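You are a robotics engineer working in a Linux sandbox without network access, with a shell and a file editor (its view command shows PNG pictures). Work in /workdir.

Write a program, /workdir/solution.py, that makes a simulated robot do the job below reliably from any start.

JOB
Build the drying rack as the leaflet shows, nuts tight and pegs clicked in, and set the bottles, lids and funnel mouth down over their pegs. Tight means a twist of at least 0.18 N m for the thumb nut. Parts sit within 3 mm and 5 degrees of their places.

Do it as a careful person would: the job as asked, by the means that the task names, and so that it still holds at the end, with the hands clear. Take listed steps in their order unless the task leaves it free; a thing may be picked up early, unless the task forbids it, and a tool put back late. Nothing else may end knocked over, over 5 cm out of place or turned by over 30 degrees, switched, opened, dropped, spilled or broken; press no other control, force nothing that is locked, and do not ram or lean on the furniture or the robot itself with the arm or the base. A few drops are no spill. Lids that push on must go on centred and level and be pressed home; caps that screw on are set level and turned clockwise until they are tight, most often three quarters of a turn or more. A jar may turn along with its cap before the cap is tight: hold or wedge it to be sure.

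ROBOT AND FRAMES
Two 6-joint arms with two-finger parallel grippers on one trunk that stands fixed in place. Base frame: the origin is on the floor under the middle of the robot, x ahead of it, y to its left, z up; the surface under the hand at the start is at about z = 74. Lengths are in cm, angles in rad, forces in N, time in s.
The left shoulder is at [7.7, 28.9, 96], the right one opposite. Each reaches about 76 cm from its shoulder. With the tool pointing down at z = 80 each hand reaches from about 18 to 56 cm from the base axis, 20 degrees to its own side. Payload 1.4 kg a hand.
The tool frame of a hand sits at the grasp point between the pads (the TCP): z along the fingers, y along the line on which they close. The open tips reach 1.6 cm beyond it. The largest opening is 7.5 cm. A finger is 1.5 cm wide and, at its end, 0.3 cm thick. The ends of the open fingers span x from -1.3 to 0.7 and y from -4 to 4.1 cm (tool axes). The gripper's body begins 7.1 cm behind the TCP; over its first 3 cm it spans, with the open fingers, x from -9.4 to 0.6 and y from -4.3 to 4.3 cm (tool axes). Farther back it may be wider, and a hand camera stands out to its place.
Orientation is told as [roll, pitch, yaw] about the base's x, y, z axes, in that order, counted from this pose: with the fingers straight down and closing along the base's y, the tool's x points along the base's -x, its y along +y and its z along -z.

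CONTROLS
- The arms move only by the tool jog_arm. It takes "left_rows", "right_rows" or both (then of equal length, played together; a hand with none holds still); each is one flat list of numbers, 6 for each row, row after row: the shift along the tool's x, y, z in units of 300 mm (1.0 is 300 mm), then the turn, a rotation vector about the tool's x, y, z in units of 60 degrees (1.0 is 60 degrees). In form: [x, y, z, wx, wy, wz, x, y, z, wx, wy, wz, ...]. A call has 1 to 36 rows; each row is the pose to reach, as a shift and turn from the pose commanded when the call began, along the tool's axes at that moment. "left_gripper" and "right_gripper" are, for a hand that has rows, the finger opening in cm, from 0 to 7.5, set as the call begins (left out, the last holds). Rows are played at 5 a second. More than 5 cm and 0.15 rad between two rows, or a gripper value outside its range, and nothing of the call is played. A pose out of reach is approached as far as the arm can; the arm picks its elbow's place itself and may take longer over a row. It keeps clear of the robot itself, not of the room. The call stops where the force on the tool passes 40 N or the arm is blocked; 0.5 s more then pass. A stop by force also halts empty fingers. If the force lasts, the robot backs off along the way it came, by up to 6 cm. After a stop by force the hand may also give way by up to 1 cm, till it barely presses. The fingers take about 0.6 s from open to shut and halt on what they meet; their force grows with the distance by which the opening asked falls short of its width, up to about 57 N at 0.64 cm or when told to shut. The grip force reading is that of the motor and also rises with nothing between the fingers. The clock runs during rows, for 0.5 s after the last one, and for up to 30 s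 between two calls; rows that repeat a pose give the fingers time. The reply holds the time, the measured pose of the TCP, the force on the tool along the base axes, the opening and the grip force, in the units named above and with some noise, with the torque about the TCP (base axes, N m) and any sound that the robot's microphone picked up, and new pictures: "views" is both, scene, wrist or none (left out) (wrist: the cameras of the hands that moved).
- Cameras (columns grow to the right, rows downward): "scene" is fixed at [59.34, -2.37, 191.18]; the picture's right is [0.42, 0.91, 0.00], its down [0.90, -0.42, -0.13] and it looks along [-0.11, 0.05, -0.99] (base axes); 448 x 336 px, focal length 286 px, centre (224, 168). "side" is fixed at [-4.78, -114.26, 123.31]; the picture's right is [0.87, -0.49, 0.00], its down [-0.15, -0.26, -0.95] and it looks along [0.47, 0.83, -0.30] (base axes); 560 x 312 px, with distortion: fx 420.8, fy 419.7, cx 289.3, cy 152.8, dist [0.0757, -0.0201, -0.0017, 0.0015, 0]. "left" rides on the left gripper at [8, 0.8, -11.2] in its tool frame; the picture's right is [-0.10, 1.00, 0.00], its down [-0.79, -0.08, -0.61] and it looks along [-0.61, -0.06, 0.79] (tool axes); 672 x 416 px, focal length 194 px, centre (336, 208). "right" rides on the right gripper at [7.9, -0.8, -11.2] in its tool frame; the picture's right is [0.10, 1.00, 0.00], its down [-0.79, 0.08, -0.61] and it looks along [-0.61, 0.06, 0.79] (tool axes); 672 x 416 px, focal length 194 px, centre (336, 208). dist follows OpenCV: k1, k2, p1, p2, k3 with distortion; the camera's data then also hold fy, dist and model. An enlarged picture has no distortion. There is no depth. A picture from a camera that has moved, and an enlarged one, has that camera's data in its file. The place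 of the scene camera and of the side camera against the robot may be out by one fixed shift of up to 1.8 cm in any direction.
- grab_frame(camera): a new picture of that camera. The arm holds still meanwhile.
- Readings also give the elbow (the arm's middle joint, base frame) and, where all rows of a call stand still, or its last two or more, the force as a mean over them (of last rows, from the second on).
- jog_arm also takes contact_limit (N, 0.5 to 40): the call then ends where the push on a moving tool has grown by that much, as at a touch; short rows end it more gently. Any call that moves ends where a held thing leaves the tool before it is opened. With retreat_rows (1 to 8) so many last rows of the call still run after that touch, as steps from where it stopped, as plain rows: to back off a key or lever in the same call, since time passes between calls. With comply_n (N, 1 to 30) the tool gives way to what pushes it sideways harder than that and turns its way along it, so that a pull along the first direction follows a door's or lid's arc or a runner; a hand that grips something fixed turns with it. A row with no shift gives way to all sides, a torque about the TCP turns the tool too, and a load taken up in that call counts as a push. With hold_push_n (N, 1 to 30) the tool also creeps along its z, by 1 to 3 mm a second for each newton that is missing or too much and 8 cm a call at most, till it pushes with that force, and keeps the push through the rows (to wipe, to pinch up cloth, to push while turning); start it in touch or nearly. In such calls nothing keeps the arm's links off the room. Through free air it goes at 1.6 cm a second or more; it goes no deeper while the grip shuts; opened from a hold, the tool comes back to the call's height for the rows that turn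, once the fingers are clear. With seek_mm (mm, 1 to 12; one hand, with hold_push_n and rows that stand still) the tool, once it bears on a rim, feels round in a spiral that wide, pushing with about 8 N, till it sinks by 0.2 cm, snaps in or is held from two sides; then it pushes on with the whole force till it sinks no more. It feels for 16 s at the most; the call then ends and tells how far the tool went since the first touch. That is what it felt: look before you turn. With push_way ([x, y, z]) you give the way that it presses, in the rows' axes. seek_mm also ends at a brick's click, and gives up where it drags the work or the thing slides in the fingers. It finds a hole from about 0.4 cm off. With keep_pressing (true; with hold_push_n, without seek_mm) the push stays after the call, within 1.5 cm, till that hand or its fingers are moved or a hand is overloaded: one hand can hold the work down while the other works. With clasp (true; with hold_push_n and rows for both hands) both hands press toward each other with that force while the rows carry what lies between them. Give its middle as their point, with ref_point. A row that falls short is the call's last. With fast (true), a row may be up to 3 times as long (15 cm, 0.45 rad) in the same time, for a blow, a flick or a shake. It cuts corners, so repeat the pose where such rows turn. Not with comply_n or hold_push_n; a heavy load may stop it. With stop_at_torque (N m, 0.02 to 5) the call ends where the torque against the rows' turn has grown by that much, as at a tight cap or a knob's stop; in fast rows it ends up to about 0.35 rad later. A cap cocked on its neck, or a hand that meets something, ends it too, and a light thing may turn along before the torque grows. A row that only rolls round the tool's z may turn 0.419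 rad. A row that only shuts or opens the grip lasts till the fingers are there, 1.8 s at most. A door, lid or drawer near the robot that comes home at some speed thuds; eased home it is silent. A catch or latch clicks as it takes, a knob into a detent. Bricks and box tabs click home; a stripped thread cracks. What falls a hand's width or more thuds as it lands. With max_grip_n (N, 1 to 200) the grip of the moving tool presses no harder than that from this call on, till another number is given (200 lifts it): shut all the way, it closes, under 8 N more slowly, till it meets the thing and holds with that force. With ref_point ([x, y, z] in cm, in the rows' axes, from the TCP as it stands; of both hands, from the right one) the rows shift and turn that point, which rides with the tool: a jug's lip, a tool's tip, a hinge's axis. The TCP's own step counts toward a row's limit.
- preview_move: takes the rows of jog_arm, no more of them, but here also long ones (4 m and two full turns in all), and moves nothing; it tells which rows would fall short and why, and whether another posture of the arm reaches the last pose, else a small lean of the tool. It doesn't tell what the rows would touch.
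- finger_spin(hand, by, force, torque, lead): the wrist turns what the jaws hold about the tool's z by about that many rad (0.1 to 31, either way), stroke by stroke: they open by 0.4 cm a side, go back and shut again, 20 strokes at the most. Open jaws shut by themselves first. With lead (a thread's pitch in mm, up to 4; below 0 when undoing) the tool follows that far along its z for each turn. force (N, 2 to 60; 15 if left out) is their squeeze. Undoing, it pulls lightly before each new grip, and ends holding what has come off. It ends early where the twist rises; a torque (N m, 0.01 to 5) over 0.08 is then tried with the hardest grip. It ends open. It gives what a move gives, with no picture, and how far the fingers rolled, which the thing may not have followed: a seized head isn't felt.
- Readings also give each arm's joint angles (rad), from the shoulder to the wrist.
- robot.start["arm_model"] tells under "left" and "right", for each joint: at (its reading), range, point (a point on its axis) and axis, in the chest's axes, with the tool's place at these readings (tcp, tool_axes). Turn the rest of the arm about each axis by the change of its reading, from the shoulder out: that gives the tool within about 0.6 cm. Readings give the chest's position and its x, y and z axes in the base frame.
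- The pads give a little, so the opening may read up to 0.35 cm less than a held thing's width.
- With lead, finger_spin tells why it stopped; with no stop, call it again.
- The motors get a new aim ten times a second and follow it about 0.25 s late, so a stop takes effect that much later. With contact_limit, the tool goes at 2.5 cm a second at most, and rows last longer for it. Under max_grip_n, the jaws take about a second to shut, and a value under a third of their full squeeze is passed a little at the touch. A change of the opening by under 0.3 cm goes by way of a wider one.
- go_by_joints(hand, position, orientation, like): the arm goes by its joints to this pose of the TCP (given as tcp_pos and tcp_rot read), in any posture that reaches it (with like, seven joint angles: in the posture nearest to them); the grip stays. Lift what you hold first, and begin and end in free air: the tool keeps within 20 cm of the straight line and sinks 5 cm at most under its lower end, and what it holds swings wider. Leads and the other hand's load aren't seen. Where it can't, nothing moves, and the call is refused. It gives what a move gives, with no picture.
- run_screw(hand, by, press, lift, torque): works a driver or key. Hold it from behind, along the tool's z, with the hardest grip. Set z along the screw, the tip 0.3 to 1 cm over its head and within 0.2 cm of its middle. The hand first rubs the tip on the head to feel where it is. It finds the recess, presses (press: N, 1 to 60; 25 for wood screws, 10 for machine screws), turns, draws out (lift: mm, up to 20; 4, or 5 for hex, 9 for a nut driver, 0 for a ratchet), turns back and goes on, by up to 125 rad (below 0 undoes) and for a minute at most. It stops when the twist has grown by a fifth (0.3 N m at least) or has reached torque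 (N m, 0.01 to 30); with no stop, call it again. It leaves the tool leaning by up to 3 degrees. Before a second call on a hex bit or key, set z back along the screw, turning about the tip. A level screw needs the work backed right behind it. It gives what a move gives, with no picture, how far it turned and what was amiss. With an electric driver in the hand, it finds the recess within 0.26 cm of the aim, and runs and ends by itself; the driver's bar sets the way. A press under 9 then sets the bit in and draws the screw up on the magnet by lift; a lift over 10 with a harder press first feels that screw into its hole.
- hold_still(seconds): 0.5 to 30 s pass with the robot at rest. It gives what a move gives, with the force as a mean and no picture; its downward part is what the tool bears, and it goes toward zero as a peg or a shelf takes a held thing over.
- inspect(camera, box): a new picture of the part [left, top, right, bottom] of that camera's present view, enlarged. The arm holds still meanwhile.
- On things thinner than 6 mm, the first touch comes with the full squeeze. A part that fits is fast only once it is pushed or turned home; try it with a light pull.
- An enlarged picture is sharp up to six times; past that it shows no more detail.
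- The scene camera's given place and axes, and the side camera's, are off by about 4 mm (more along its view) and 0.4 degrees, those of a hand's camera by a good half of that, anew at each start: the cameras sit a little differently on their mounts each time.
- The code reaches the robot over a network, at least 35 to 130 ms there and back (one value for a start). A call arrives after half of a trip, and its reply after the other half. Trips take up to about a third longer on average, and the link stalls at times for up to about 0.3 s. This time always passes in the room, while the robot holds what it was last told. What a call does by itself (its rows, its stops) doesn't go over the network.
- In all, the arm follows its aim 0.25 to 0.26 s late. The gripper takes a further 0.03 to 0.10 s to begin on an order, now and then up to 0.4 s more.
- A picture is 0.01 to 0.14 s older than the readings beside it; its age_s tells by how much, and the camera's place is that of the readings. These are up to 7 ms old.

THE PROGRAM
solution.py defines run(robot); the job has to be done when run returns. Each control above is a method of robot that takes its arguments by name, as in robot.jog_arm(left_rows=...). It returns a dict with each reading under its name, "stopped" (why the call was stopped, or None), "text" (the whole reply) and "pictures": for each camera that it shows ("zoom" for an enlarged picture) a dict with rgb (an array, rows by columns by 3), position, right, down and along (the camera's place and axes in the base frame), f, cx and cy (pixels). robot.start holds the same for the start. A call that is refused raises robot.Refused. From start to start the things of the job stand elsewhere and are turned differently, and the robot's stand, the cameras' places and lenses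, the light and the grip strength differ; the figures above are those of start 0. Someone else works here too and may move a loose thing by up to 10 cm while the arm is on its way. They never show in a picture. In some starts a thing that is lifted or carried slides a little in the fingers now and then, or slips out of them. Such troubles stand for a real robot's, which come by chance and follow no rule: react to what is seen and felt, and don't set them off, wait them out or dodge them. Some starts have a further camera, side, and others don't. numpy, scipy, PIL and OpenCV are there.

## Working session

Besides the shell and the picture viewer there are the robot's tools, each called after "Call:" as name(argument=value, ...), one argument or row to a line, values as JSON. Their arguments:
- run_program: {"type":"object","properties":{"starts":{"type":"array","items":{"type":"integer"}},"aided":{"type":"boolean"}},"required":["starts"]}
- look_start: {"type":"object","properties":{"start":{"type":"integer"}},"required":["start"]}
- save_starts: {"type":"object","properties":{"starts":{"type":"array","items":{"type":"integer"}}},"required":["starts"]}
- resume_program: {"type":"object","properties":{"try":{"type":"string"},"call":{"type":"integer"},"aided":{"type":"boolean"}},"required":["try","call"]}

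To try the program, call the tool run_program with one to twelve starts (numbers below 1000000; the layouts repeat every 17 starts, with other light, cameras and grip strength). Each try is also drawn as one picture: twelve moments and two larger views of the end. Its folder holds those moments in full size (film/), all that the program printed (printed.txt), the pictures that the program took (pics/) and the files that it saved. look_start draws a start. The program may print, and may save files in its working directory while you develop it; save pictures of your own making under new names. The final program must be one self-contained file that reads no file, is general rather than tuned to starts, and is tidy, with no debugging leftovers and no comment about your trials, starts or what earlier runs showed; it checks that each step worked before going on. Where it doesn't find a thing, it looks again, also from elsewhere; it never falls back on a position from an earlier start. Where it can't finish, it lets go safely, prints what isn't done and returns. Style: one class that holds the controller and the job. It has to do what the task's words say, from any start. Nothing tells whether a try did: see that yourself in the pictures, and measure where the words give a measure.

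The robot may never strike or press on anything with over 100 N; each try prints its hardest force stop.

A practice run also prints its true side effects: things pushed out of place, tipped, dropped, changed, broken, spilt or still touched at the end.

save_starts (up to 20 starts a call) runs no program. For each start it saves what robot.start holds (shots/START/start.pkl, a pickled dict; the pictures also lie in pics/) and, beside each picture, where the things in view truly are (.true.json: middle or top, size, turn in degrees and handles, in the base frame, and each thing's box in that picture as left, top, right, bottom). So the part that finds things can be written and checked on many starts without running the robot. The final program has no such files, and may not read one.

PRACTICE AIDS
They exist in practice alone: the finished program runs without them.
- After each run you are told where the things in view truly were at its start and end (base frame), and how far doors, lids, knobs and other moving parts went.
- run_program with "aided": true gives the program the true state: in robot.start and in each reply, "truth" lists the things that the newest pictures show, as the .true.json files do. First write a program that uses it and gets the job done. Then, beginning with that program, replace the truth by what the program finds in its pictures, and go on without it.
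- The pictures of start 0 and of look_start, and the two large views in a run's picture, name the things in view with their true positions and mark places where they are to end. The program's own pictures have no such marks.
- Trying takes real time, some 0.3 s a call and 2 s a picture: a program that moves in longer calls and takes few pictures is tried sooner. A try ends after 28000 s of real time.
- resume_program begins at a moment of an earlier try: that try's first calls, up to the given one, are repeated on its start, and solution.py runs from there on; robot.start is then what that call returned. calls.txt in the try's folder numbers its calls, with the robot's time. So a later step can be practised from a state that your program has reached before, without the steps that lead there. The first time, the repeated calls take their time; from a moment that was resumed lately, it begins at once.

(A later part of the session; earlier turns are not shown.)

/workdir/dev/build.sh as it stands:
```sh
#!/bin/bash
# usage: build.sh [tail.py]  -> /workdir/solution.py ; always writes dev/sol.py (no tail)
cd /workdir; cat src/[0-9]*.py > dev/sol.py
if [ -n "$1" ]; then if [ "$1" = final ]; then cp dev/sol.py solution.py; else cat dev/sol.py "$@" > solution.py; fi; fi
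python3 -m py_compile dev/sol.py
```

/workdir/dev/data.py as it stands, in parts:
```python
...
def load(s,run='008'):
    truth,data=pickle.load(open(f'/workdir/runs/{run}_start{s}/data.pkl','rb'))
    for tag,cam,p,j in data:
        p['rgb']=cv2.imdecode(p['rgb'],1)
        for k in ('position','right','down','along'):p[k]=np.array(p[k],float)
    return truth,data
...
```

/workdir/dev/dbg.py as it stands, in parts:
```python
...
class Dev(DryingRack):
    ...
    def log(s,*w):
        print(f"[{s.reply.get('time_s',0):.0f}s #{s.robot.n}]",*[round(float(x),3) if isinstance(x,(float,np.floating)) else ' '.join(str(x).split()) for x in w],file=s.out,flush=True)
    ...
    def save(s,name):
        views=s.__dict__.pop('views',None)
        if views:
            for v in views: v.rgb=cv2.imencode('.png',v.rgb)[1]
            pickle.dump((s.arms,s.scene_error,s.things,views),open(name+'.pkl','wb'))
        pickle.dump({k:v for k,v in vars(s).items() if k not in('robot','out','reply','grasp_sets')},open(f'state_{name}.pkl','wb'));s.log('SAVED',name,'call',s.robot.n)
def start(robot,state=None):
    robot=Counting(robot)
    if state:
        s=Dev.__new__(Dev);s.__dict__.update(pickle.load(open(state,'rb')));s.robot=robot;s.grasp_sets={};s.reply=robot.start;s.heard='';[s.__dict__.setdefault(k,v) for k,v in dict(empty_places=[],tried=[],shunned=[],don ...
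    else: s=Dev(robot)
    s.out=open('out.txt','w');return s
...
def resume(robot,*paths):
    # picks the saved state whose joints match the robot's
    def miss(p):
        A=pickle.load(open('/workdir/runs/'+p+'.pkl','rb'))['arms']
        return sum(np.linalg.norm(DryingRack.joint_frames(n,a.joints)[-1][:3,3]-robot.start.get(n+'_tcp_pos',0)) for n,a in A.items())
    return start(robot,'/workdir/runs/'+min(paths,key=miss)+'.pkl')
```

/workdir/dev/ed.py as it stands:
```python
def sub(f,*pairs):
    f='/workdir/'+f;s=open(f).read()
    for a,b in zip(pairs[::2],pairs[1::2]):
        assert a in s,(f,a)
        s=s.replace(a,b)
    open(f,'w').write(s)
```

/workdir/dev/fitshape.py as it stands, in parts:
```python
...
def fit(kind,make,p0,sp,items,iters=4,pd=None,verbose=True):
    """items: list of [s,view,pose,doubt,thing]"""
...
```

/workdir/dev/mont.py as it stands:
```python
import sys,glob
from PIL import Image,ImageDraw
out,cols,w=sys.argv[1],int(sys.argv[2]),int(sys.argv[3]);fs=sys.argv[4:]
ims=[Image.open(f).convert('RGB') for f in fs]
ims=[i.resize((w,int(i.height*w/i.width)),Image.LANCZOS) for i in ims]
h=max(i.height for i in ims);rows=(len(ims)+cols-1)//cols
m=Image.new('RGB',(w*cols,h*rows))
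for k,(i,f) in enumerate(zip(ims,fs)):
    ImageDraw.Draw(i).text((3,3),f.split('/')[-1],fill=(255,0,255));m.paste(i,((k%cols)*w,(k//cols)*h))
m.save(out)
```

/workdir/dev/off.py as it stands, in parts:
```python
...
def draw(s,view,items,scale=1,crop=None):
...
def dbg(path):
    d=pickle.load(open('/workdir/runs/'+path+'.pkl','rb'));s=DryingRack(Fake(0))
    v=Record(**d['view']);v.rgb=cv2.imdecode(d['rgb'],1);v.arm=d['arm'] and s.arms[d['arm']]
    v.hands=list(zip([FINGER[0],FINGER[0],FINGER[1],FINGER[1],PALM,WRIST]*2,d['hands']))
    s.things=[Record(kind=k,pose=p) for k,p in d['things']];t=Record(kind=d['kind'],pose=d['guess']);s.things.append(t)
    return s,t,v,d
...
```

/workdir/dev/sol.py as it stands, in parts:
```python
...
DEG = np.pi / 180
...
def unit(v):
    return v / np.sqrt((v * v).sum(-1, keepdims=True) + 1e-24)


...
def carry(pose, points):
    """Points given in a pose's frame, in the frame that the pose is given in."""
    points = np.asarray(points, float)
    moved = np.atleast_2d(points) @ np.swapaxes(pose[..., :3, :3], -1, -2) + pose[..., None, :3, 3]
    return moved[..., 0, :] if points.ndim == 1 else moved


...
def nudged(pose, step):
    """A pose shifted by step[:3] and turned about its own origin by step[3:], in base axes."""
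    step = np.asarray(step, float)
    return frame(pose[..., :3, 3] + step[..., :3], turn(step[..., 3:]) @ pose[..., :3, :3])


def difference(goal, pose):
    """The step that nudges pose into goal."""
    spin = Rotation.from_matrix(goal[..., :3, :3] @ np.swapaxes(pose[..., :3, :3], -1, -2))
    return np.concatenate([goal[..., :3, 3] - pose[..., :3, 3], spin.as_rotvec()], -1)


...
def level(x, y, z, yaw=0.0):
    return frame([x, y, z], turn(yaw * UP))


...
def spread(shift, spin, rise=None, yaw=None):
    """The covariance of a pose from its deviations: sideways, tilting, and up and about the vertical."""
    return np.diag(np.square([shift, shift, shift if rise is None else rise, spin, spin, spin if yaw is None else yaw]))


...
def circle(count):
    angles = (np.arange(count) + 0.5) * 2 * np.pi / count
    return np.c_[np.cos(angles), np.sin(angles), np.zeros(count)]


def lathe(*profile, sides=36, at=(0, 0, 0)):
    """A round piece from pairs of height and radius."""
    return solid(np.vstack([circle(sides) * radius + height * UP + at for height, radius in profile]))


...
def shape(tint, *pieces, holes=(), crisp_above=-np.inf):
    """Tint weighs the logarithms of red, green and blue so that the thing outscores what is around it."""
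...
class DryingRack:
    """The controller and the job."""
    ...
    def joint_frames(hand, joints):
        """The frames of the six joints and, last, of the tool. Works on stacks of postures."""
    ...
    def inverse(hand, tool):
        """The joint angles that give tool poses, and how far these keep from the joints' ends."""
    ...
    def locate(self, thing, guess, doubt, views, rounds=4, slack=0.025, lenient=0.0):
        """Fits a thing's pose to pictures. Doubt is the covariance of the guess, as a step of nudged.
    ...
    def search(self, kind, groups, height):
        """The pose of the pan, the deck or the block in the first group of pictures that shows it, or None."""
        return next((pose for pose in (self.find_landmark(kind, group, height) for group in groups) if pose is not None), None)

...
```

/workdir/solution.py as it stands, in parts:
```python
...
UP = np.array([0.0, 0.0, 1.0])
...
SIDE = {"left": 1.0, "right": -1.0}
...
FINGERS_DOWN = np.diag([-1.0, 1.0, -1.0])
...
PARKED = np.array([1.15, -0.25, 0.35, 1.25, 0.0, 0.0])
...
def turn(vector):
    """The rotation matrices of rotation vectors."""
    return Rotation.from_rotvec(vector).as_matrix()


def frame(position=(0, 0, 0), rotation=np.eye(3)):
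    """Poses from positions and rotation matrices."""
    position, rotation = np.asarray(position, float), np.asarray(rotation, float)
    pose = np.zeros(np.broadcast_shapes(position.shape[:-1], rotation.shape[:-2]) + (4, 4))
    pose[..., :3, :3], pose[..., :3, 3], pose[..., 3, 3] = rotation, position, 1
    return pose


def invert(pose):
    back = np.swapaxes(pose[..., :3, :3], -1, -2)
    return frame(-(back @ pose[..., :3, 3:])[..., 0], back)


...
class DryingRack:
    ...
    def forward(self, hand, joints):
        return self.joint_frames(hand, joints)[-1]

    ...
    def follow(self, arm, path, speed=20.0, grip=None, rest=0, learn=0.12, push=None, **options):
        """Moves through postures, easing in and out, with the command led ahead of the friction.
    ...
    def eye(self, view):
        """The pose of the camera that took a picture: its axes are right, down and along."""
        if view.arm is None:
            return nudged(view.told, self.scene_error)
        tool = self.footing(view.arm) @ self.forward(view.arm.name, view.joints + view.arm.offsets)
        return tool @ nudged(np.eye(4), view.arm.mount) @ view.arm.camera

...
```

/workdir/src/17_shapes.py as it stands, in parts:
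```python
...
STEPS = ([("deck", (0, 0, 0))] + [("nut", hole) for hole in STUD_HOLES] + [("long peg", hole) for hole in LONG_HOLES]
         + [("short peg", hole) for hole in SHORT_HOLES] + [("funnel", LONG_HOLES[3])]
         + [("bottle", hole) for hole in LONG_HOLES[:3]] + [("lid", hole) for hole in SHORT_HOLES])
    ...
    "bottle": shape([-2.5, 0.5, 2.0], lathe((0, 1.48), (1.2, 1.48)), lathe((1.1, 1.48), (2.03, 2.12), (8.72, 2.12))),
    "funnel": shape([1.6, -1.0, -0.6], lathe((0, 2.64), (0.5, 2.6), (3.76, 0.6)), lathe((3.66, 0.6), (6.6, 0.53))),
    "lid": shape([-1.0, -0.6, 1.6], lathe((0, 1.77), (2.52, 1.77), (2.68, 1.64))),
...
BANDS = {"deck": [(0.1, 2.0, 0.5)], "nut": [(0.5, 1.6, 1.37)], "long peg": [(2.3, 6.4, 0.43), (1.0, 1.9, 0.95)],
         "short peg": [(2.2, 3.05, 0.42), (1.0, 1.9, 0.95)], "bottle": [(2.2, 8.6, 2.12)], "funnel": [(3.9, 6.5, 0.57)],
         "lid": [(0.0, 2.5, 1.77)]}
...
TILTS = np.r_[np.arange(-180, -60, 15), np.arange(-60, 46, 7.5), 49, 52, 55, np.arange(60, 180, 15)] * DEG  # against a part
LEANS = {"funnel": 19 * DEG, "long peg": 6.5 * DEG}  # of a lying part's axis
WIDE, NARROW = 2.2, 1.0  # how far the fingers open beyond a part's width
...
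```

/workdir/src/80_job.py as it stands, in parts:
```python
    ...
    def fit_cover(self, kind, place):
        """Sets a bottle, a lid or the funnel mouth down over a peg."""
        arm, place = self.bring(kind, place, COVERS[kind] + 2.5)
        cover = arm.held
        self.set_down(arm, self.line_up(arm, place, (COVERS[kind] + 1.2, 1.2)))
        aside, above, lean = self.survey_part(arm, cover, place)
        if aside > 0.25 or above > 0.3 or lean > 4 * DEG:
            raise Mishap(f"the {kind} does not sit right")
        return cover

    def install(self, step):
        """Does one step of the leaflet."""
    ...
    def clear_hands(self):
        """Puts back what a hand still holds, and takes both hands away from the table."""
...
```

```bash
cd /workdir; cat > /tmp/ff.py <<'E'
from fitshape import *
items=[]
for p,z in (('034_start13/dbg/090',74.6),('034_start13/dbg/091',74.6),('034_start5/dbg/105',74),('034_start5/dbg/106',74),('034_start5/dbg/107',74),('034_start5/dbg/108',74),('034_start5/dbg/109',74),('034_start13/dbg/098',None)):
    s,t,v,d=dbg(p)
    if z is None: z=[x.pose[2,3] for x in s.things if x.kind=='deck'][0]
    items.append([s,v,level(*d['guess'][:2,3],z),spread(.3,.006,.12,1e-3),t])
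def make(r0,h0,r1,h1,r2,r3,L): return shape([1.6,-1,-.6],lathe((0,r0),(h0,r1),(h1,r2)),lathe((h1-.1,r2),(L,r3)))
p=fit('funnel',make,[2.75,.5,2.7,3.7,.8,.75,6.6],[.2,.5,.3,.5,.2,.2,.05],items,6)
ims=[]
for I in items:
    s,v,pose,d,th=I[:5];r=s.locate(th,pose,d,[v],5,.015,.6);print(round(r.score,2),difference(r.pose,pose)*[1,1,1,57,57,57])
    ims.append(draw(s,v,[(th,r.pose)],2,380))
cv2.imwrite('/tmp/m.png',np.vstack([np.hstack(ims[:4]),np.hstack(ims[4:])])[...,::-1])
E
dev/py /tmp/ff.py
```

```text
funnel [2.764 0.526 2.7   3.616 0.83  0.735 6.574] n 726 mad 0.525
funnel [2.769 0.548 2.696 3.592 0.835 0.735 6.558] n 732 mad 0.265
funnel [2.771 0.563 2.691 3.582 0.836 0.735 6.554] n 728 mad 0.214
funnel [2.772 0.567 2.691 3.579 0.837 0.734 6.549] n 730 mad 0.216
funnel [2.773 0.572 2.689 3.58  0.836 0.736 6.547] n 731 mad 0.219
funnel [2.773 0.57  2.69  3.579 0.837 0.735 6.549] n 732 mad 0.209
   sd [0.008 0.018 0.01  0.017 0.006 0.004 0.018]
0.71 [ 0.09  0.01  0.02  0.01 -0.15  0.  ]
0.65 [ 0.62 -0.01 -0.   -0.15  0.07  0.  ]
0.6 [ 0.11  0.17  0.05 -0.02  0.06 -0.  ]
0.55 [ 0.43  0.2   0.04 -0.05 -0.02  0.  ]
0.63 [-0.09  0.05  0.05 -0.02  0.1  -0.  ]
0.71 [-0.06  0.12 -0.06  0.03  0.19  0.  ]
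0.74 [ 0.61  0.19 -0.04  0.01  0.18 -0.  ]
0.75 [ 0.44 -0.55  0.08 -0.31 -0.09 -0.  ]
```

View /tmp/m.png

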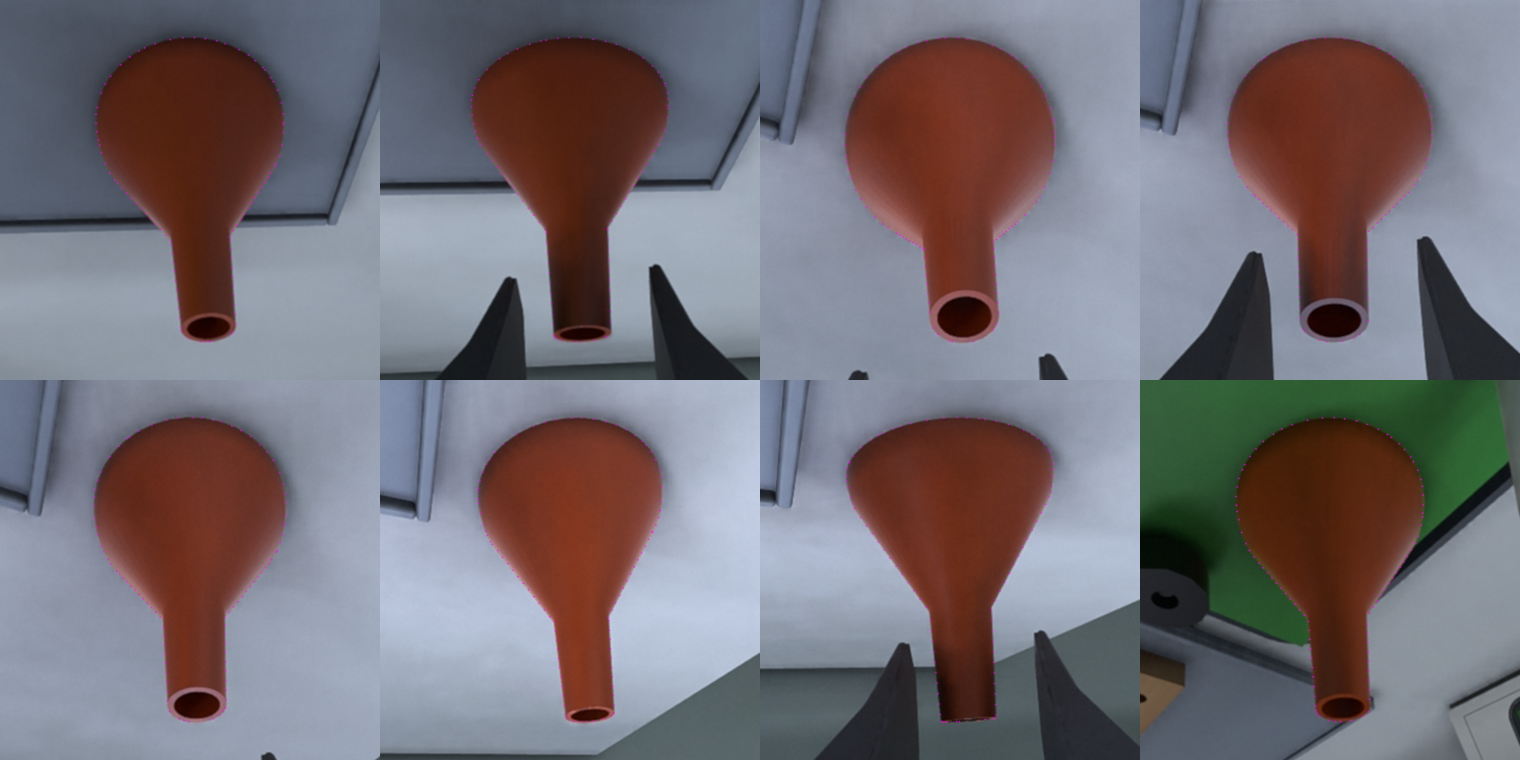

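```bash
cd /workdir; python3 - <<'E'
import sys;sys.path.insert(0,'dev')
from ed import sub
sub('src/17_shapes.py','lathe((0, 2.64), (0.5, 2.6), (3.76, 0.6)), lathe((3.66, 0.6), (6.6, 0.53))','lathe((0, 2.8), (0.58, 2.71), (3.6, 0.845)), lathe((3.5, 0.845), (6.6, 0.742))',
 '"funnel": [(3.9, 6.5, 0.57)]','"funnel": [(3.8, 6.5, 0.79)]','"funnel": 19 * DEG','"funnel": 18 * DEG')
sub('src/80_job.py','above > 0.3','above > 0.6')
E
cat > dev/t_a.py <<'E'
def begin(robot): return resume(robot,"034_start13/state_9","034_start5/state_9")
def steps(s):
    for step in range(10,17):
        s.log("STEP",step,STEPS[step][0])
        try: s.install(step);s.save(str(step))
        except Mishap as m:
            s.log("MISHAP",m)
            if 'sit right' in str(m): s.tried[-1].thing.state='placed'
            else: s.clear_hands()
    s.clear_hands()
E
dev/build.sh dev/dbg.py dev/t_a.py; cat dev/ed.py
```

```text
def sub(f,*pairs):
    f='/workdir/'+f;s=open(f).read()
    for a,b in zip(pairs[::2],pairs[1::2]):
        assert a in s,(f,a)
        s=s.replace(a,b)
    open(f,'w').write(s)
```

Call:
resume_program(
  try="034_start13",
  call=782,
)

```text
start 13: the program ran to its end; ended at 1615 s after 143 calls; force stops 0; side effects: none; picture: runs/035_start13/film.png
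truly, at the start (base frame, cm): drip pan middle [43.6, -3.0, 76.0], turned -90.0 degrees; peg deck middle [41.2, 24.7, 76.2], turned -2.0 degrees; wide-mouth bottle middle [30.3, -28.1, 76.7], turned 90.0 degrees; deep lid middle [43.0, 35.7, 75.9], turned -16.0 degrees; wide-mouth bottle middle [30.3, -35.7, 76.7], turned 90.0 degrees; deep lid middle [61.4, 49.0, 75.3], turned -71.0 degrees; wide-mouth bottle middle [30.3, -43.3, 76.7], turned 90.0 degrees; deep lid middle [29.5, 6.0, 75.3], turned 129.0 degrees; small funnel middle [55.1, 36.2, 77.9], turned -95.0 degrees; thumb nut middle [51.6, -45.8, 75.4], turned 138.0 degrees; thumb nut middle [56.6, -17.0, 74.8], turned -91.0 degrees; long peg middle [57.6, -33.4, 78.0], turned 42.0 degrees; long peg middle [22.1, -12.4, 77.4], turned -97.0 degrees; long peg middle [20.3, -38.3, 77.4], turned 174.0 degrees; long peg middle [40.2, -52.8, 77.4], turned -103.0 degrees; short peg middle [51.0, -35.0, 76.2], turned -97.0 degrees
truly, at the end (base frame, cm): drip pan middle [43.5, -3.1, 76.0], turned -89.0 degrees; peg deck middle [43.4, -3.0, 77.2], turned -89.0 degrees; wide-mouth bottle middle [30.3, -28.1, 76.7], turned 90.0 degrees; deep lid middle [43.0, 35.7, 75.9], turned -16.0 degrees; wide-mouth bottle middle [30.3, -35.7, 76.7], turned 90.0 degrees; deep lid middle [61.4, 49.0, 75.3], turned -71.0 degrees; wide-mouth bottle middle [46.4, 6.4, 81.2], turned -115.0 degrees; deep lid middle [29.3, 6.1, 75.3], turned 129.0 degrees; small funnel middle [46.6, -12.2, 80.1], turned -148.0 degrees; thumb nut middle [43.3, 11.1, 77.6], turned 139.0 degrees; thumb nut middle [43.7, -17.3, 77.6], turned -71.0 degrees; long peg middle [46.4, 6.4, 79.1], turned 84.0 degrees; long peg middle [46.5, 0.2, 79.1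], turned -48.0 degrees; long peg middle [46.6, -12.2, 79.1], turned -42.0 degrees; long peg middle [46.5, -6.0, 79.1], turned -39.0 degrees; short peg middle [39.5, 4.0, 77.4], turned -45.0 degrees
```

```bash
cd /workdir; cut -c1-180 runs/035_start13/out.txt | grep -v "travel\|rack deck"
```

```text
[1362s #0] STEP 10 funnel
[1362s #0] move funnel left 0.8 final [55.3 36.05 74.71] [[ 0.61 0. -0.79] [-0.32 0. 5.56]]
[1374s #4] (90) examine funnel score 0.7 92 moved [ 0.22 0.03 -0.2 -1.98 -0.6 -6.94]
[1378s #7] (91) examine funnel score 0.61 91 moved [ 0.04 -0.01 -0.04 -0.06 0.06 -6.95]
[1379s #8] at grasp [ 0.07 0.03 0.1 0.15 0.03 -0.15]
[1382s #10] shut 1.48 1.58
[1384s #12] (92) gauge funnel score 0.69 72 moved [-0.02 -0.06 0.07 -0.55 0.34 -0.31]
[1384s #12] move funnel left 0.1 final [55.53 35.75 78.01] [[ 0.62 0.01 -0.79] [-0.36 -0.02 5.39]]
[1392s #16] (93) gauge funnel score 0.78 72 moved [ 0.01 -0. -0.01 0.16 -0.09 -0.59]
[1392s #16] miss 6.95 [-0.09 -0.24 -0.05 -0.26 0. -0.32]
[1395s #19] (95) gauge funnel score 0.65 74 moved [-0.02 0.01 0.03 -0.73 -0.17 0.63]
[1395s #19] miss 1.2 [ 0.12 -0.08 0.03 0.55 -0.15 0.24]
[1399s #22] set down [ 0.02 -0.02 -0.1 -0.16 -0.1 0.17]
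[1403s #27] (98) check funnel score 0.78 90 moved [ 0.03 -0.01 0.12 -0.46 -0.44 -0.4 ]
[1403s #27] sits funnel [ 0.06 -0.03 -0.04] [-0.72 0. ]
[1403s #27] SAVED 10 call 27
[1403s #27] STEP 11 bottle
[1403s #27] move bottle right 2.5 final [ 35.51 -43.53 76.67] [[-0.61 0. -0.79] [-0.08 0. 2.86]]
[1417s #30] (99) examine bottle score 0.42 76 moved [ 0.39 -0.35 -0.19 1.36 0.66 -0.1 ]
[1420s #33] (100) examine bottle score 0.52 47 moved [ 0.26 -0.01 -0.09 0.77 -1.09 0.66]
[1423s #35] at grasp [ 0.03 -0.08 0.08 -0.38 -0. -0.13]
[1425s #37] shut 4.06 4.24
[1427s #39] (101) gauge bottle score 0.63 65 moved [ 0.03 0.02 0. -0.18 -0.21 -0.33]
[1427s #39] move bottle right 1.2 final [ 36.38 -43.9 79.99] [[-0.61 0.01 -0.79] [-0.06 -0.01 2.94]]
[1437s #43] unsteady [-0.23 -0.07 -0.01]
[1438s #46] (102) gauge bottle score 0.76 65 moved [ 0.01 -0.04 0.01 -0.25 -0.1 -0.07]
[1438s #46] miss 6.95 [ 0.11 0.4 0.26 -0.15 -0.66 -0.13]
[1441s #49] (104) gauge bottle score 0.75 65 moved [ 0.02 -0.01 0. -0.09 -0.13 0.04]
[1441s #49] miss 1.2 [-0.06 0.26 -0.03 0.02 -0.59 -0.12]
[1446s #53] set down [-0.07 -0.22 -0.35 -0.37 0.18 0.14]
[1451s #58] (107) check bottle score 0.71 65 moved [-0.05 -0.07 -0.1 0.71 -0.17 -0.23]
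[1451s #58] sits bottle [-0.06 0.24 -0.58] [-0.11 0.42]
[1451s #58] MISHAP the bottle does not sit right
[1451s #58] STEP 12 bottle
[1451s #58] move bottle right 3.6 [[ 0. 0. 1. ] [ 31.75 -44.25 74.6 ]] [ 35.44 -35.83 76.8 ] [[-0.71 0. -0.71] [-0.04 0. 2.87]]
[1461s #60] STOP None | ["right hand out of reach, approached as far as the arm can: row 3 (row 3: the arm would meet the robot's body; short by 2.0 cm and 0.017 rad)"]
[1461s #60] MISHAP a pose was out of reach
[1468s #64] STEP 13 bottle
[1468s #64] move bottle right 3.5 [[ 0. 0. 1. ] [ 28.25 -27.25 74.6 ]] [ 35.4 -28.24 76.74] [[-0.71 0. -0.71] [-0.04 0. 2.87]]
[1474s #65] STOP None | ["right hand out of reach, approached as far as the arm can: row 12 (row 12: the arm would meet the robot's body; short by 2.3 cm and 0.017 rad)"]
[1474s #65] MISHAP a pose was out of reach
[1482s #69] STEP 14 lid
[1482s #69] move lid left 0.2 final [30.06 5.89 74.17] [[ 0.26 0. -0.97] [-0.29 0. 2.38]]
[1489s #71] (108) examine lid score 0.52 110 moved [ 0.01 0.02 -0.06 0.22 -0.33 44.82]
[1492s #74] (109) examine lid score 0.52 110 moved [-0. 0.01 0.01 0.03 -0.13 44.84]
[1494s #76] at grasp [-0.07 -0.03 0.02 -0.39 -0.17 -0.03]
[1497s #78] shut 3.39 3.54
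[1499s #80] (110) gauge lid score 0.61 79 moved [ 0.09 0.03 0.03 -0.69 -0.4 -0.01]
[1499s #80] move lid left 0.0 final [30.3 6.03 77.6 ] [[ 0.24 0.01 -0.97] [-0.21 -0.02 2.35]]
[1506s #84] (111) gauge lid score 0.73 79 moved [ 0. 0.01 0.01 0.07 -0.06 -0.01]
[1506s #84] MISHAP the rack is not where it was
[1513s #87] (114) gauge lid score 0.62 78 moved [ 0. -0. -0. -0.12 -0.13 -0.07]
[1517s #90] set down [-0.06 0.11 -0.01 0.14 -0.08 0.13]
[1527s #94] STEP 15 lid
[1527s #94] move lid right 0.2 final [30.07 5.92 74.11] [[ 0.13 0. -0.99] [-0.27 0. 2.42]]
[1534s #96] unsteady [0.1 0.14 0.07]
[1535s #98] (115) examine lid score 0.52 110 moved [ -0. 0.42 -0.11 -0.04 0.33 -55.88]
[1538s #101] (116) examine lid score 0.48 110 moved [ -0.01 -0.01 -0.02 -0.14 0.07 -55.85]
[1539s #102] at grasp [ 0.02 -0.07 0.03 -0.07 0.1 -0.08]
[1542s #104] shut 3.35 3.54
[1544s #106] (117) gauge lid score 0.69 62 moved [ 0.04 0.04 0.01 0.15 -0.31 0.06]
[1544s #106] move lid right 0.0 final [30.17 6.22 77.26] [[ 0.12 0. -0.99] [-0.34 0.03 2.24]]
[1551s #110] (118) gauge lid score 0.64 63 moved [-0.01 -0.01 0.01 -0.2 0.14 0.07]
[1551s #110] MISHAP the rack is not where it was
[1559s #113] (121) gauge lid score 0.69 62 moved [ 0. 0.01 -0.01 0.2 -0.04 0.1 ]
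[1562s #115] set down [-0.07 -0.04 -0.02 -0.16 0.19 0.12]
[1572s #119] STEP 16 lid
[1572s #119] move lid right 0.1 final [30.05 6.32 73.98] [[ 0. 0. -1. ] [-0.25 0. 2.45]]
[1579s #121] (122) examine lid score 0.42 110 moved [ -0.12 -0.12 0.04 -0.1 0.16 -56.19]
[1582s #124] (123) examine lid score 0.48 110 moved [ 0.08 0.01 0.01 -0.18 -0.1 -56.19]
[1583s #125] at grasp [ 0.07 -0.08 -0.1 -0.15 -0.22 0.05]
[1586s #127] shut 3.35 3.54
[1588s #129] (124) gauge lid score 0.7 65 moved [ 0.06 0.03 -0.05 0.08 -0.41 0.09]
[1588s #129] move lid right 0.0 final [30.04 6.14 77.41] [[-0.01 0. -1. ] [-0.19 0.03 2.52]]
[1594s #133] (125) gauge lid score 0.75 64 moved [ 0. 0. -0.01 -0.53 -0.4 0.13]
[1594s #133] MISHAP the rack is not where it was
[1601s #136] (128) gauge lid score 0.7 65 moved [-0. -0. 0. -0.06 0.66 0.09]
[1605s #139] set down [-0.06 0.09 -0.07 0.08 0.16 -0.06]
[1615s #143] END
```

```bash
cd /workdir/runs/035_start13/dbg; python3 /workdir/dev/mont.py /tmp/m.png 3 520 099.jpg 100.jpg 102.jpg 104.jpg 106.jpg 107.jpg 108.jpg 111.jpg 113.jpg 118.jpg 120.jpg 127.jpg; grep "rack deck" ../out.txt | cut -c1-120
```

```text
[1392s #16] (94) rack deck score 0.62 48 moved [-0.31 -0.1 -0.1 0.2 0.23 -0.07]
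[1395s #19] (96) rack deck score 0.69 40 moved [ 0. -0.03 -0.01 0.15 -0.1 0.09]
[1403s #27] (97) rack deck score 0.61 47 moved [-0. 0.03 0.12 -0.11 -0.04 0.09]
[1438s #46] (103) rack deck score 0.48 105 moved [ 0.14 0.27 0.11 0.01 -0.04 -0.1 ]
[1441s #49] (105) rack deck score 0.53 92 moved [ 0.05 0.16 -0.08 -0.08 -0.12 -0.05]
[1451s #58] (106) rack deck score 0.59 80 moved [-0.07 0.01 0.18 -0.15 0.17 0.04]
[1506s #84] (112) rack deck score 0.54 21 moved [-0.08 -0.13 -0.21 0.05 -0.14 -0.04]
[1506s #84] (113) rack deck score 0.57 16 moved [ 0.39 -0.73 -0.2 0.09 -0.24 2. ]
[1551s #110] (119) rack deck score 0.45 50 moved [ 0.02 -0.2 -0.17 0.18 -0.23 0.3 ]
[1551s #110] (120) rack deck score 0.47 50 moved [ 0.02 -0.21 -0.16 0.26 -0.34 0.54]
[1594s #133] (126) rack deck score 0.27 89 moved [-0.3 -0.33 -0.1 -0.12 -0.79 0.27]
[1594s #133] (127) rack deck score 0.28 83 moved [ 0.15 -0.41 -0.27 0.45 0.05 -0.09]
```

View /tmp/m.png

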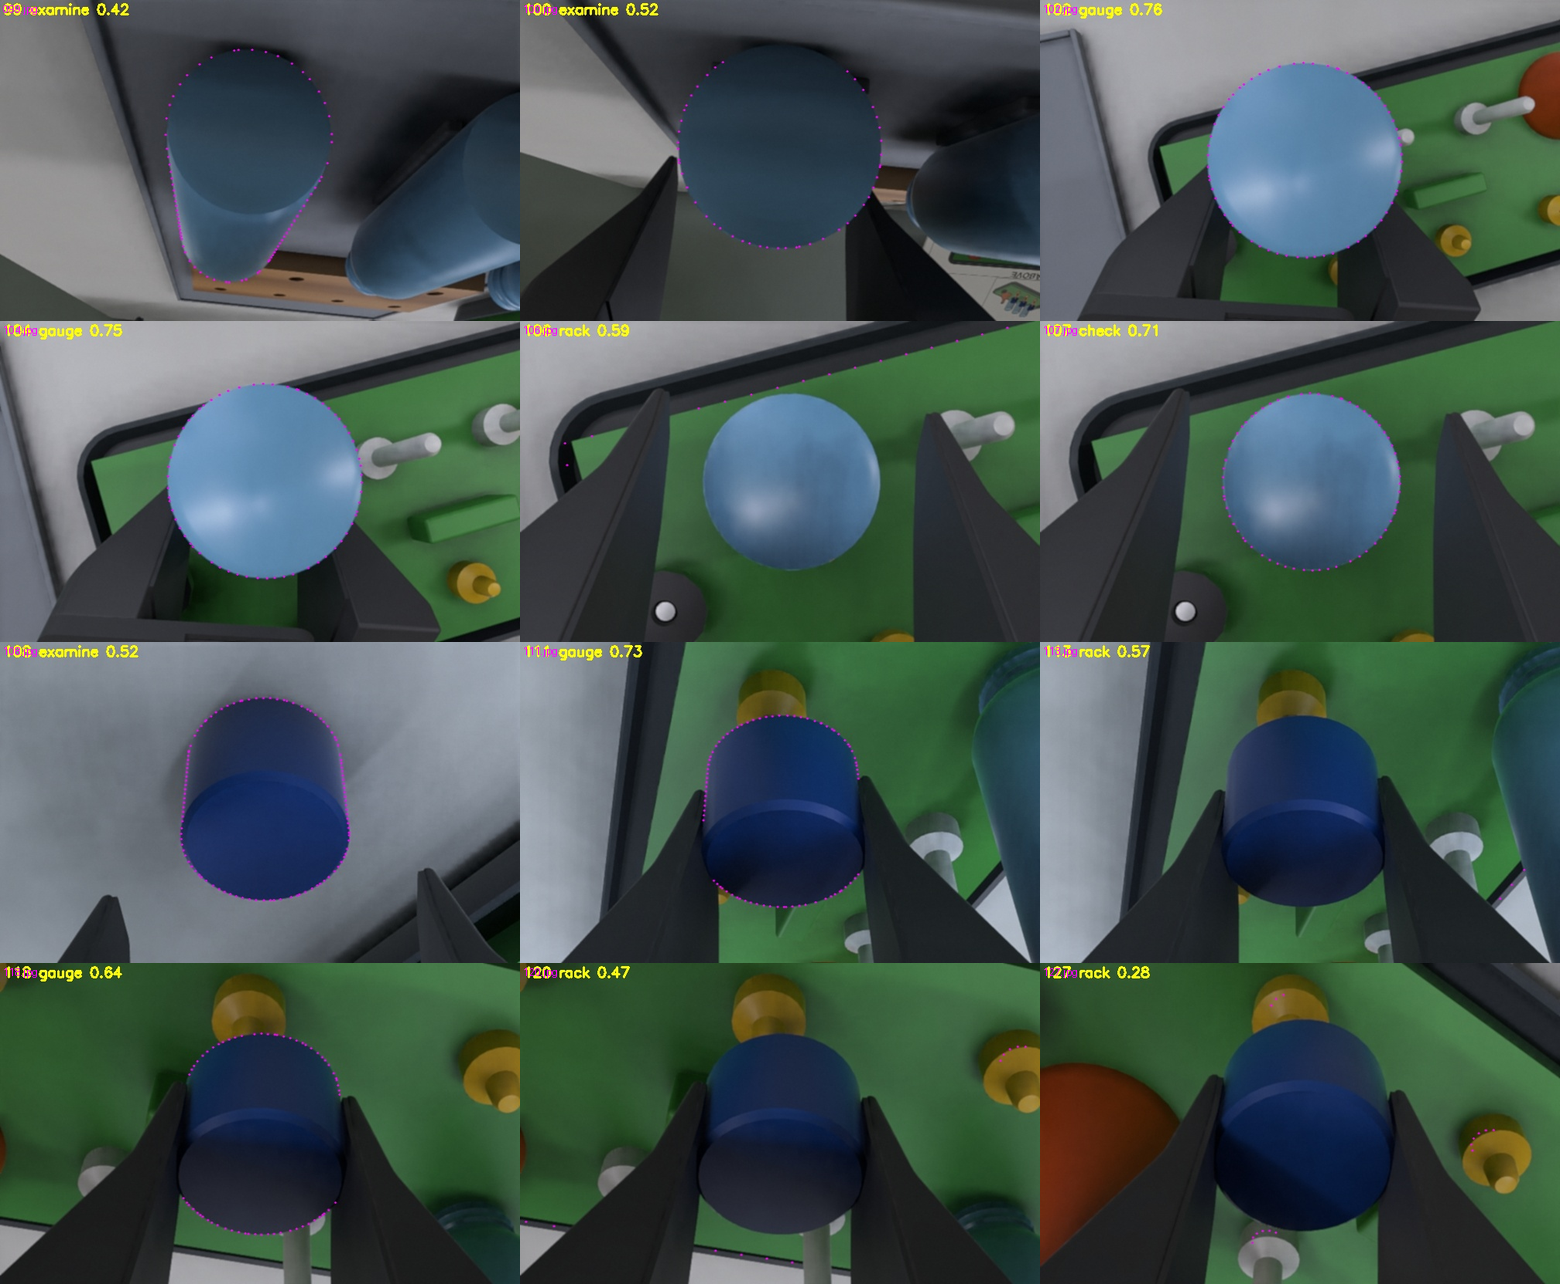

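```bash
cd /workdir; cat > dev/t_b.py <<'E'
def steps(s):
    out=[];rng=np.random.default_rng(int(s.robot.start['left_tcp_pos'][0]*100))
    for arm in s.arms.values():
        s.follow(arm,[PARKED*[SIDE[arm.name],1,1,1,1,1]])
    for arm in s.arms.values():
        sd=SIDE[arm.name]
        s.follow(arm,[np.array([0,.3,.3,.6,0,0])])
        for k in range(260):
            yaw=rng.uniform(-75,60)*DEG*sd;tilt=rng.uniform(-20,62)*DEG;z=rng.uniform(76,92);roll=rng.uniform(-110,110)*DEG*(k%2);sw=rng.uniform(-30,30)*DEG*(k%3==0)
            R=turn(yaw*UP)@turn([0,-tilt,0])@FINGERS_DOWN@turn([sw,0,0])@turn([0,0,roll])
            rr=np.linspace(38,10,36)
            T=frame(np.c_[6+rr*np.cos(yaw),30*sd+rr*np.sin(yaw),np.full(36,z)],R)
            rows=difference(invert(s.forward(arm.name,arm.command))@T,np.eye(4))/np.repeat([30,60*DEG],3)
            try: t=s.robot.preview_move(**{arm.name+'_rows':rows.ravel().tolist()})['text']
            except Exception as e: t='ERR '+str(e)
            out.append((arm.name,T,t))
        s.follow(arm,[PARKED*[SIDE[arm.name],1,1,1,1,1]])
    pickle.dump(out,open('prev.pkl','wb'))
E
dev/build.sh dev/dbg.py dev/t_b.py; cp solution.py /tmp/keep_b.py
```

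```text
(no output)
```

Call:
run_program(
  starts=[13],
)

```text
start 13: the program ran to its end; ended at 52 s after 526 calls; force stops 0; side effects: none; picture: runs/036_start13/film.png
truly, at the start (base frame, cm): drip pan middle [43.6, -3.0, 76.0], turned -90.0 degrees; peg deck middle [41.2, 24.7, 76.2], turned -2.0 degrees; wide-mouth bottle middle [30.3, -28.1, 76.7], turned 90.0 degrees; deep lid middle [43.0, 35.7, 75.9], turned -16.0 degrees; wide-mouth bottle middle [30.3, -35.7, 76.7], turned 90.0 degrees; deep lid middle [61.4, 49.0, 75.3], turned -71.0 degrees; wide-mouth bottle middle [30.3, -43.3, 76.7], turned 90.0 degrees; deep lid middle [29.5, 6.0, 75.3], turned 129.0 degrees; small funnel middle [55.1, 36.2, 77.9], turned -95.0 degrees; thumb nut middle [51.6, -45.8, 75.4], turned 138.0 degrees; thumb nut middle [56.6, -17.0, 74.8], turned -91.0 degrees; long peg middle [57.6, -33.4, 78.0], turned 42.0 degrees; long peg middle [22.1, -12.4, 77.4], turned -97.0 degrees; long peg middle [20.3, -38.3, 77.4], turned 174.0 degrees; long peg middle [40.2, -52.8, 77.4], turned -103.0 degrees; short peg middle [51.0, -35.0, 76.2], turned -97.0 degrees
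truly, at the end (base frame, cm): drip pan middle [43.6, -3.0, 76.0], turned -90.0 degrees; peg deck middle [41.2, 24.7, 76.2], turned -2.0 degrees; wide-mouth bottle middle [30.3, -28.1, 76.7], turned 90.0 degrees; deep lid middle [43.0, 35.7, 75.9], turned -16.0 degrees; wide-mouth bottle middle [30.3, -35.7, 76.7], turned 90.0 degrees; deep lid middle [61.4, 49.0, 75.3], turned -71.0 degrees; wide-mouth bottle middle [30.3, -43.3, 76.7], turned 90.0 degrees; deep lid middle [29.5, 6.0, 75.3], turned 129.0 degrees; small funnel middle [55.1, 36.2, 77.9], turned -95.0 degrees; thumb nut middle [51.6, -45.8, 75.4], turned 138.0 degrees; thumb nut middle [56.6, -17.0, 74.8], turned -91.0 degrees; long peg middle [57.6, -33.4, 78.0], turned 42.0 degrees; long peg middle [22.1, -12.4, 77.4], turned -97.0 degrees; long peg middle [20.3, -38.3, 77.4], turned 174.0 degrees; long peg middle [40.2, -52.8, 77.4], turned -103.0 degrees; short peg middle [51.0, -35.0, 76.2], turned -97.0 degrees
```

```bash
cd /workdir; cat > /tmp/p.py <<'E'
from off import *
import re
D=pickle.load(open('/workdir/runs/036_start13/prev.pkl','rb'))
for n,T,t in D[:3]: print(n,t[:700],'\n')
import collections
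print(collections.Counter(re.sub(r'[\d.]+','',x) for n,T,t in D for x in re.findall(r'row \d+: ([^;]*)',t)).most_common(8))
E
dev/py /tmp/p.py
```

```text
left left hand would fall short: row 33, 34, 35, 36 (row 33: the arm would meet the robot's body; short by 0.6 cm and 0.0 rad; no clear posture reaches the last pose from here) 

left left hand would fall short: row 30, 31, 32, 33, 34, 35, 36 (row 30: the arm would meet the robot's body; short by 0.9 cm and 0.0 rad; no clear posture reaches the last pose from here) 

left left hand would fall short: row 1, 2, 3, 4, 5, 36 (row 1: joint 4 at its end (1 is at the shoulder); short by 0.8 cm and 0.105 rad; no clear posture reaches the last pose from here; it does with the tool turned by [-0.209, 0.157, 0.052] rad about the base axes) 

[("the arm would meet the robot's body", 460), ('joint  at its end ( is at the shoulder)', 54), ('joint ,  at its end ( is at the shoulder)', 3)]
```

```bash
cd /workdir; cat > /tmp/p.py <<'E'
from off import *
import re
D=pickle.load(open('/workdir/runs/036_start13/prev.pkl','rb'))
B=[]
for n,T,t in D:
    m=re.search(r"row (\d+): the arm would meet the robot's body; short by ([\d.]+)",t)
    if not m: continue
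    k=int(m[1])-1
    if k<1: continue
    Tb=nudged(T[k],np.r_[unit(T[0,:3,3]-T[-1,:3,3])*float(m[2]),0,0,0])
    j=DryingRack.inverse(n,Tb)[0];F=DryingRack.joint_frames(n,j);m=np.array([1,SIDE[n],1])
    B.append((n,j,F,Tb,m))
print(len(B))
pickle.dump(B,open('/tmp/B.pkl','wb'))
im=np.full((900,1500,3),255,np.uint8)
for n,j,F,Tb,m in B:
    for c,p in (((255,0,0),F[3][:3,3]),((0,160,0),F[4][:3,3]),((0,0,255),Tb[:3,3]),((0,0,0),carry(Tb,[-9,0,-7]))):
        p=p*m
        cv2.circle(im,(int(700-p[1]*11),int(700-p[0]*14)),2,c,-1)
        cv2.circle(im,(int(800+p[0]*14),int(850-(p[2]-70)*14)),2,c,-1)
for v in range(0,60,10):
    cv2.putText(im,str(v),(int(700-v*11),890),0,.5,(0,0,0));cv2.putText(im,str(v),(5,int(700-v*14)),0,.5,(0,0,0));cv2.putText(im,str(v),(800+v*14,890),0,.5,(0,0,0));cv2.putText(im,str(70+v),(760,850-v*14),0,.5,(0,0,0))
cv2.imwrite('/tmp/m.png',im[...,::-1])
E
dev/py /tmp/p.py
```

```text
428
```

View /tmp/m.png

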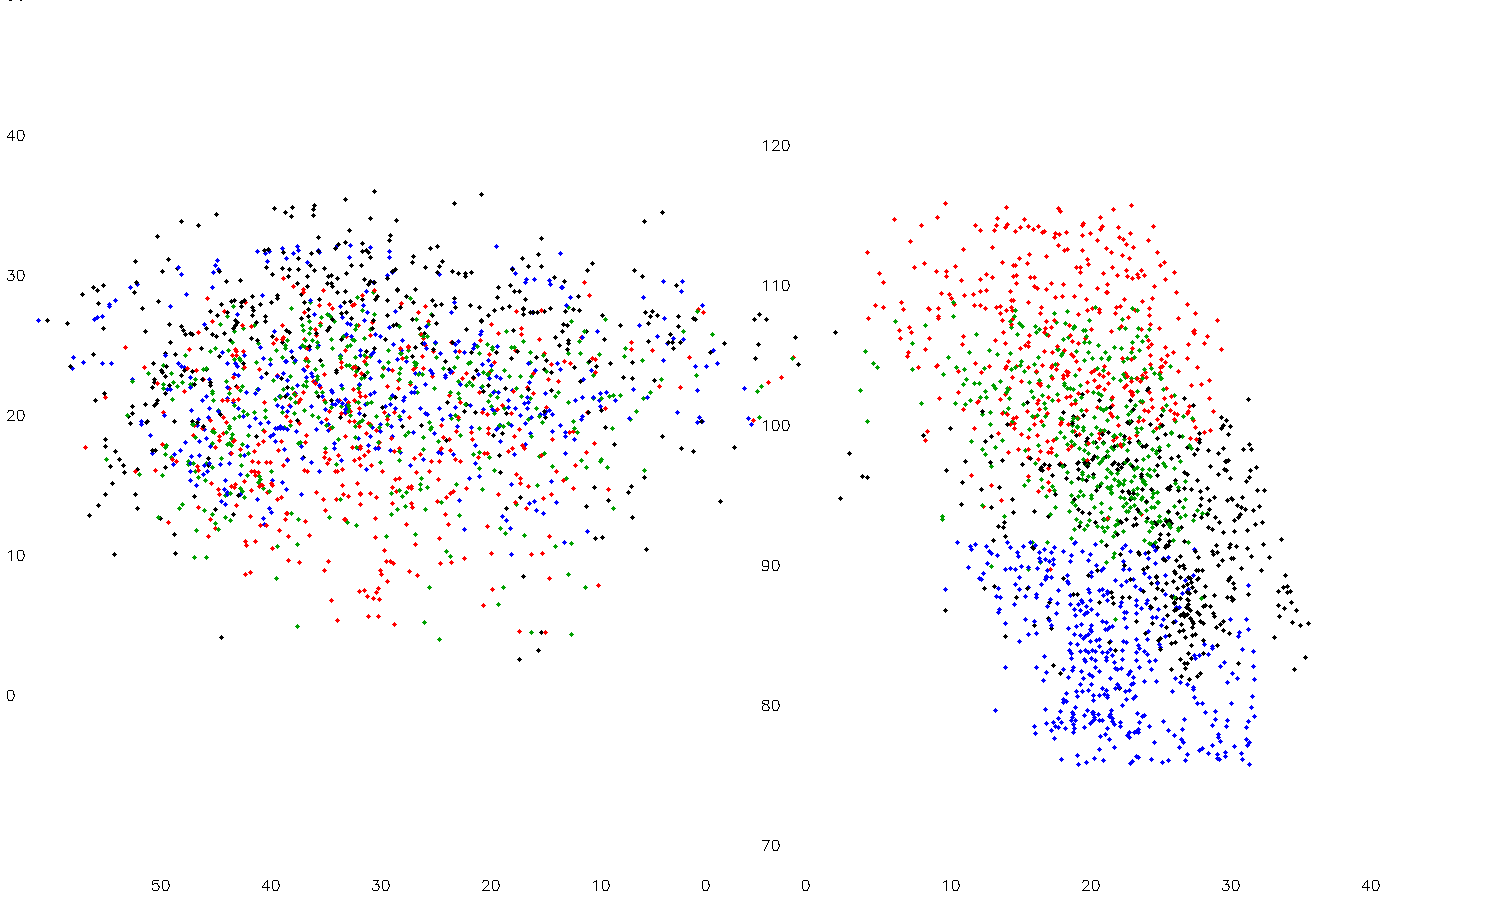

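```bash
cd /workdir; cat > /tmp/p.py <<'E'
from off import *
B=pickle.load(open('/tmp/B.pkl','rb'))
im=np.full((800,1600,3),255,np.uint8)
for n,j,F,Tb,m in B:
    tilt=90-np.degrees(j[1]+j[2]+j[3]);z=Tb[2,3]
    c=(255,0,0) if z<80 else (255,160,0) if z<84 else (0,160,0) if z<88 else (0,0,255)
    if abs(j[5])<.05 and abs(j[4])<.05:
        r=np.hypot(Tb[0,3]-6,Tb[1,3]*m[1]-30)
        cv2.circle(im,(int(150+tilt*6),int(780-r*20)),3 if abs(j[0])<.5 else 2,c,-1 if abs(j[0])<.5 else 1)
    for k,off in ((3,600),(4,1100)):
        p=F[k][:3,3]*m;r=np.hypot(p[0]-6,p[1]-30)
        c=(255,0,0) if tilt<10 else (255,160,0) if tilt<30 else (0,160,0) if tilt<45 else (0,0,255)
        cv2.circle(im,(int(off+r*16),int(780-(p[2]-85)*20)),3 if abs(j[5])<.05 else 2,c,-1 if abs(j[5])<.05 else 1)
for v in range(0,40,5):
    cv2.putText(im,str(v),(5,780-v*20),0,.5,(0,0,0));cv2.putText(im,str(85+v),(570,780-v*20),0,.5,(0,0,0))
    for off in (600,1100): cv2.putText(im,str(v),(off+v*16,795),0,.5,(0,0,0))
for v in range(-20,70,20): cv2.putText(im,str(v),(150+v*6,795),0,.5,(0,0,0))
cv2.imwrite('/tmp/m.png',im[...,::-1])
E
dev/py /tmp/p.py
```

```text
(no output)
```

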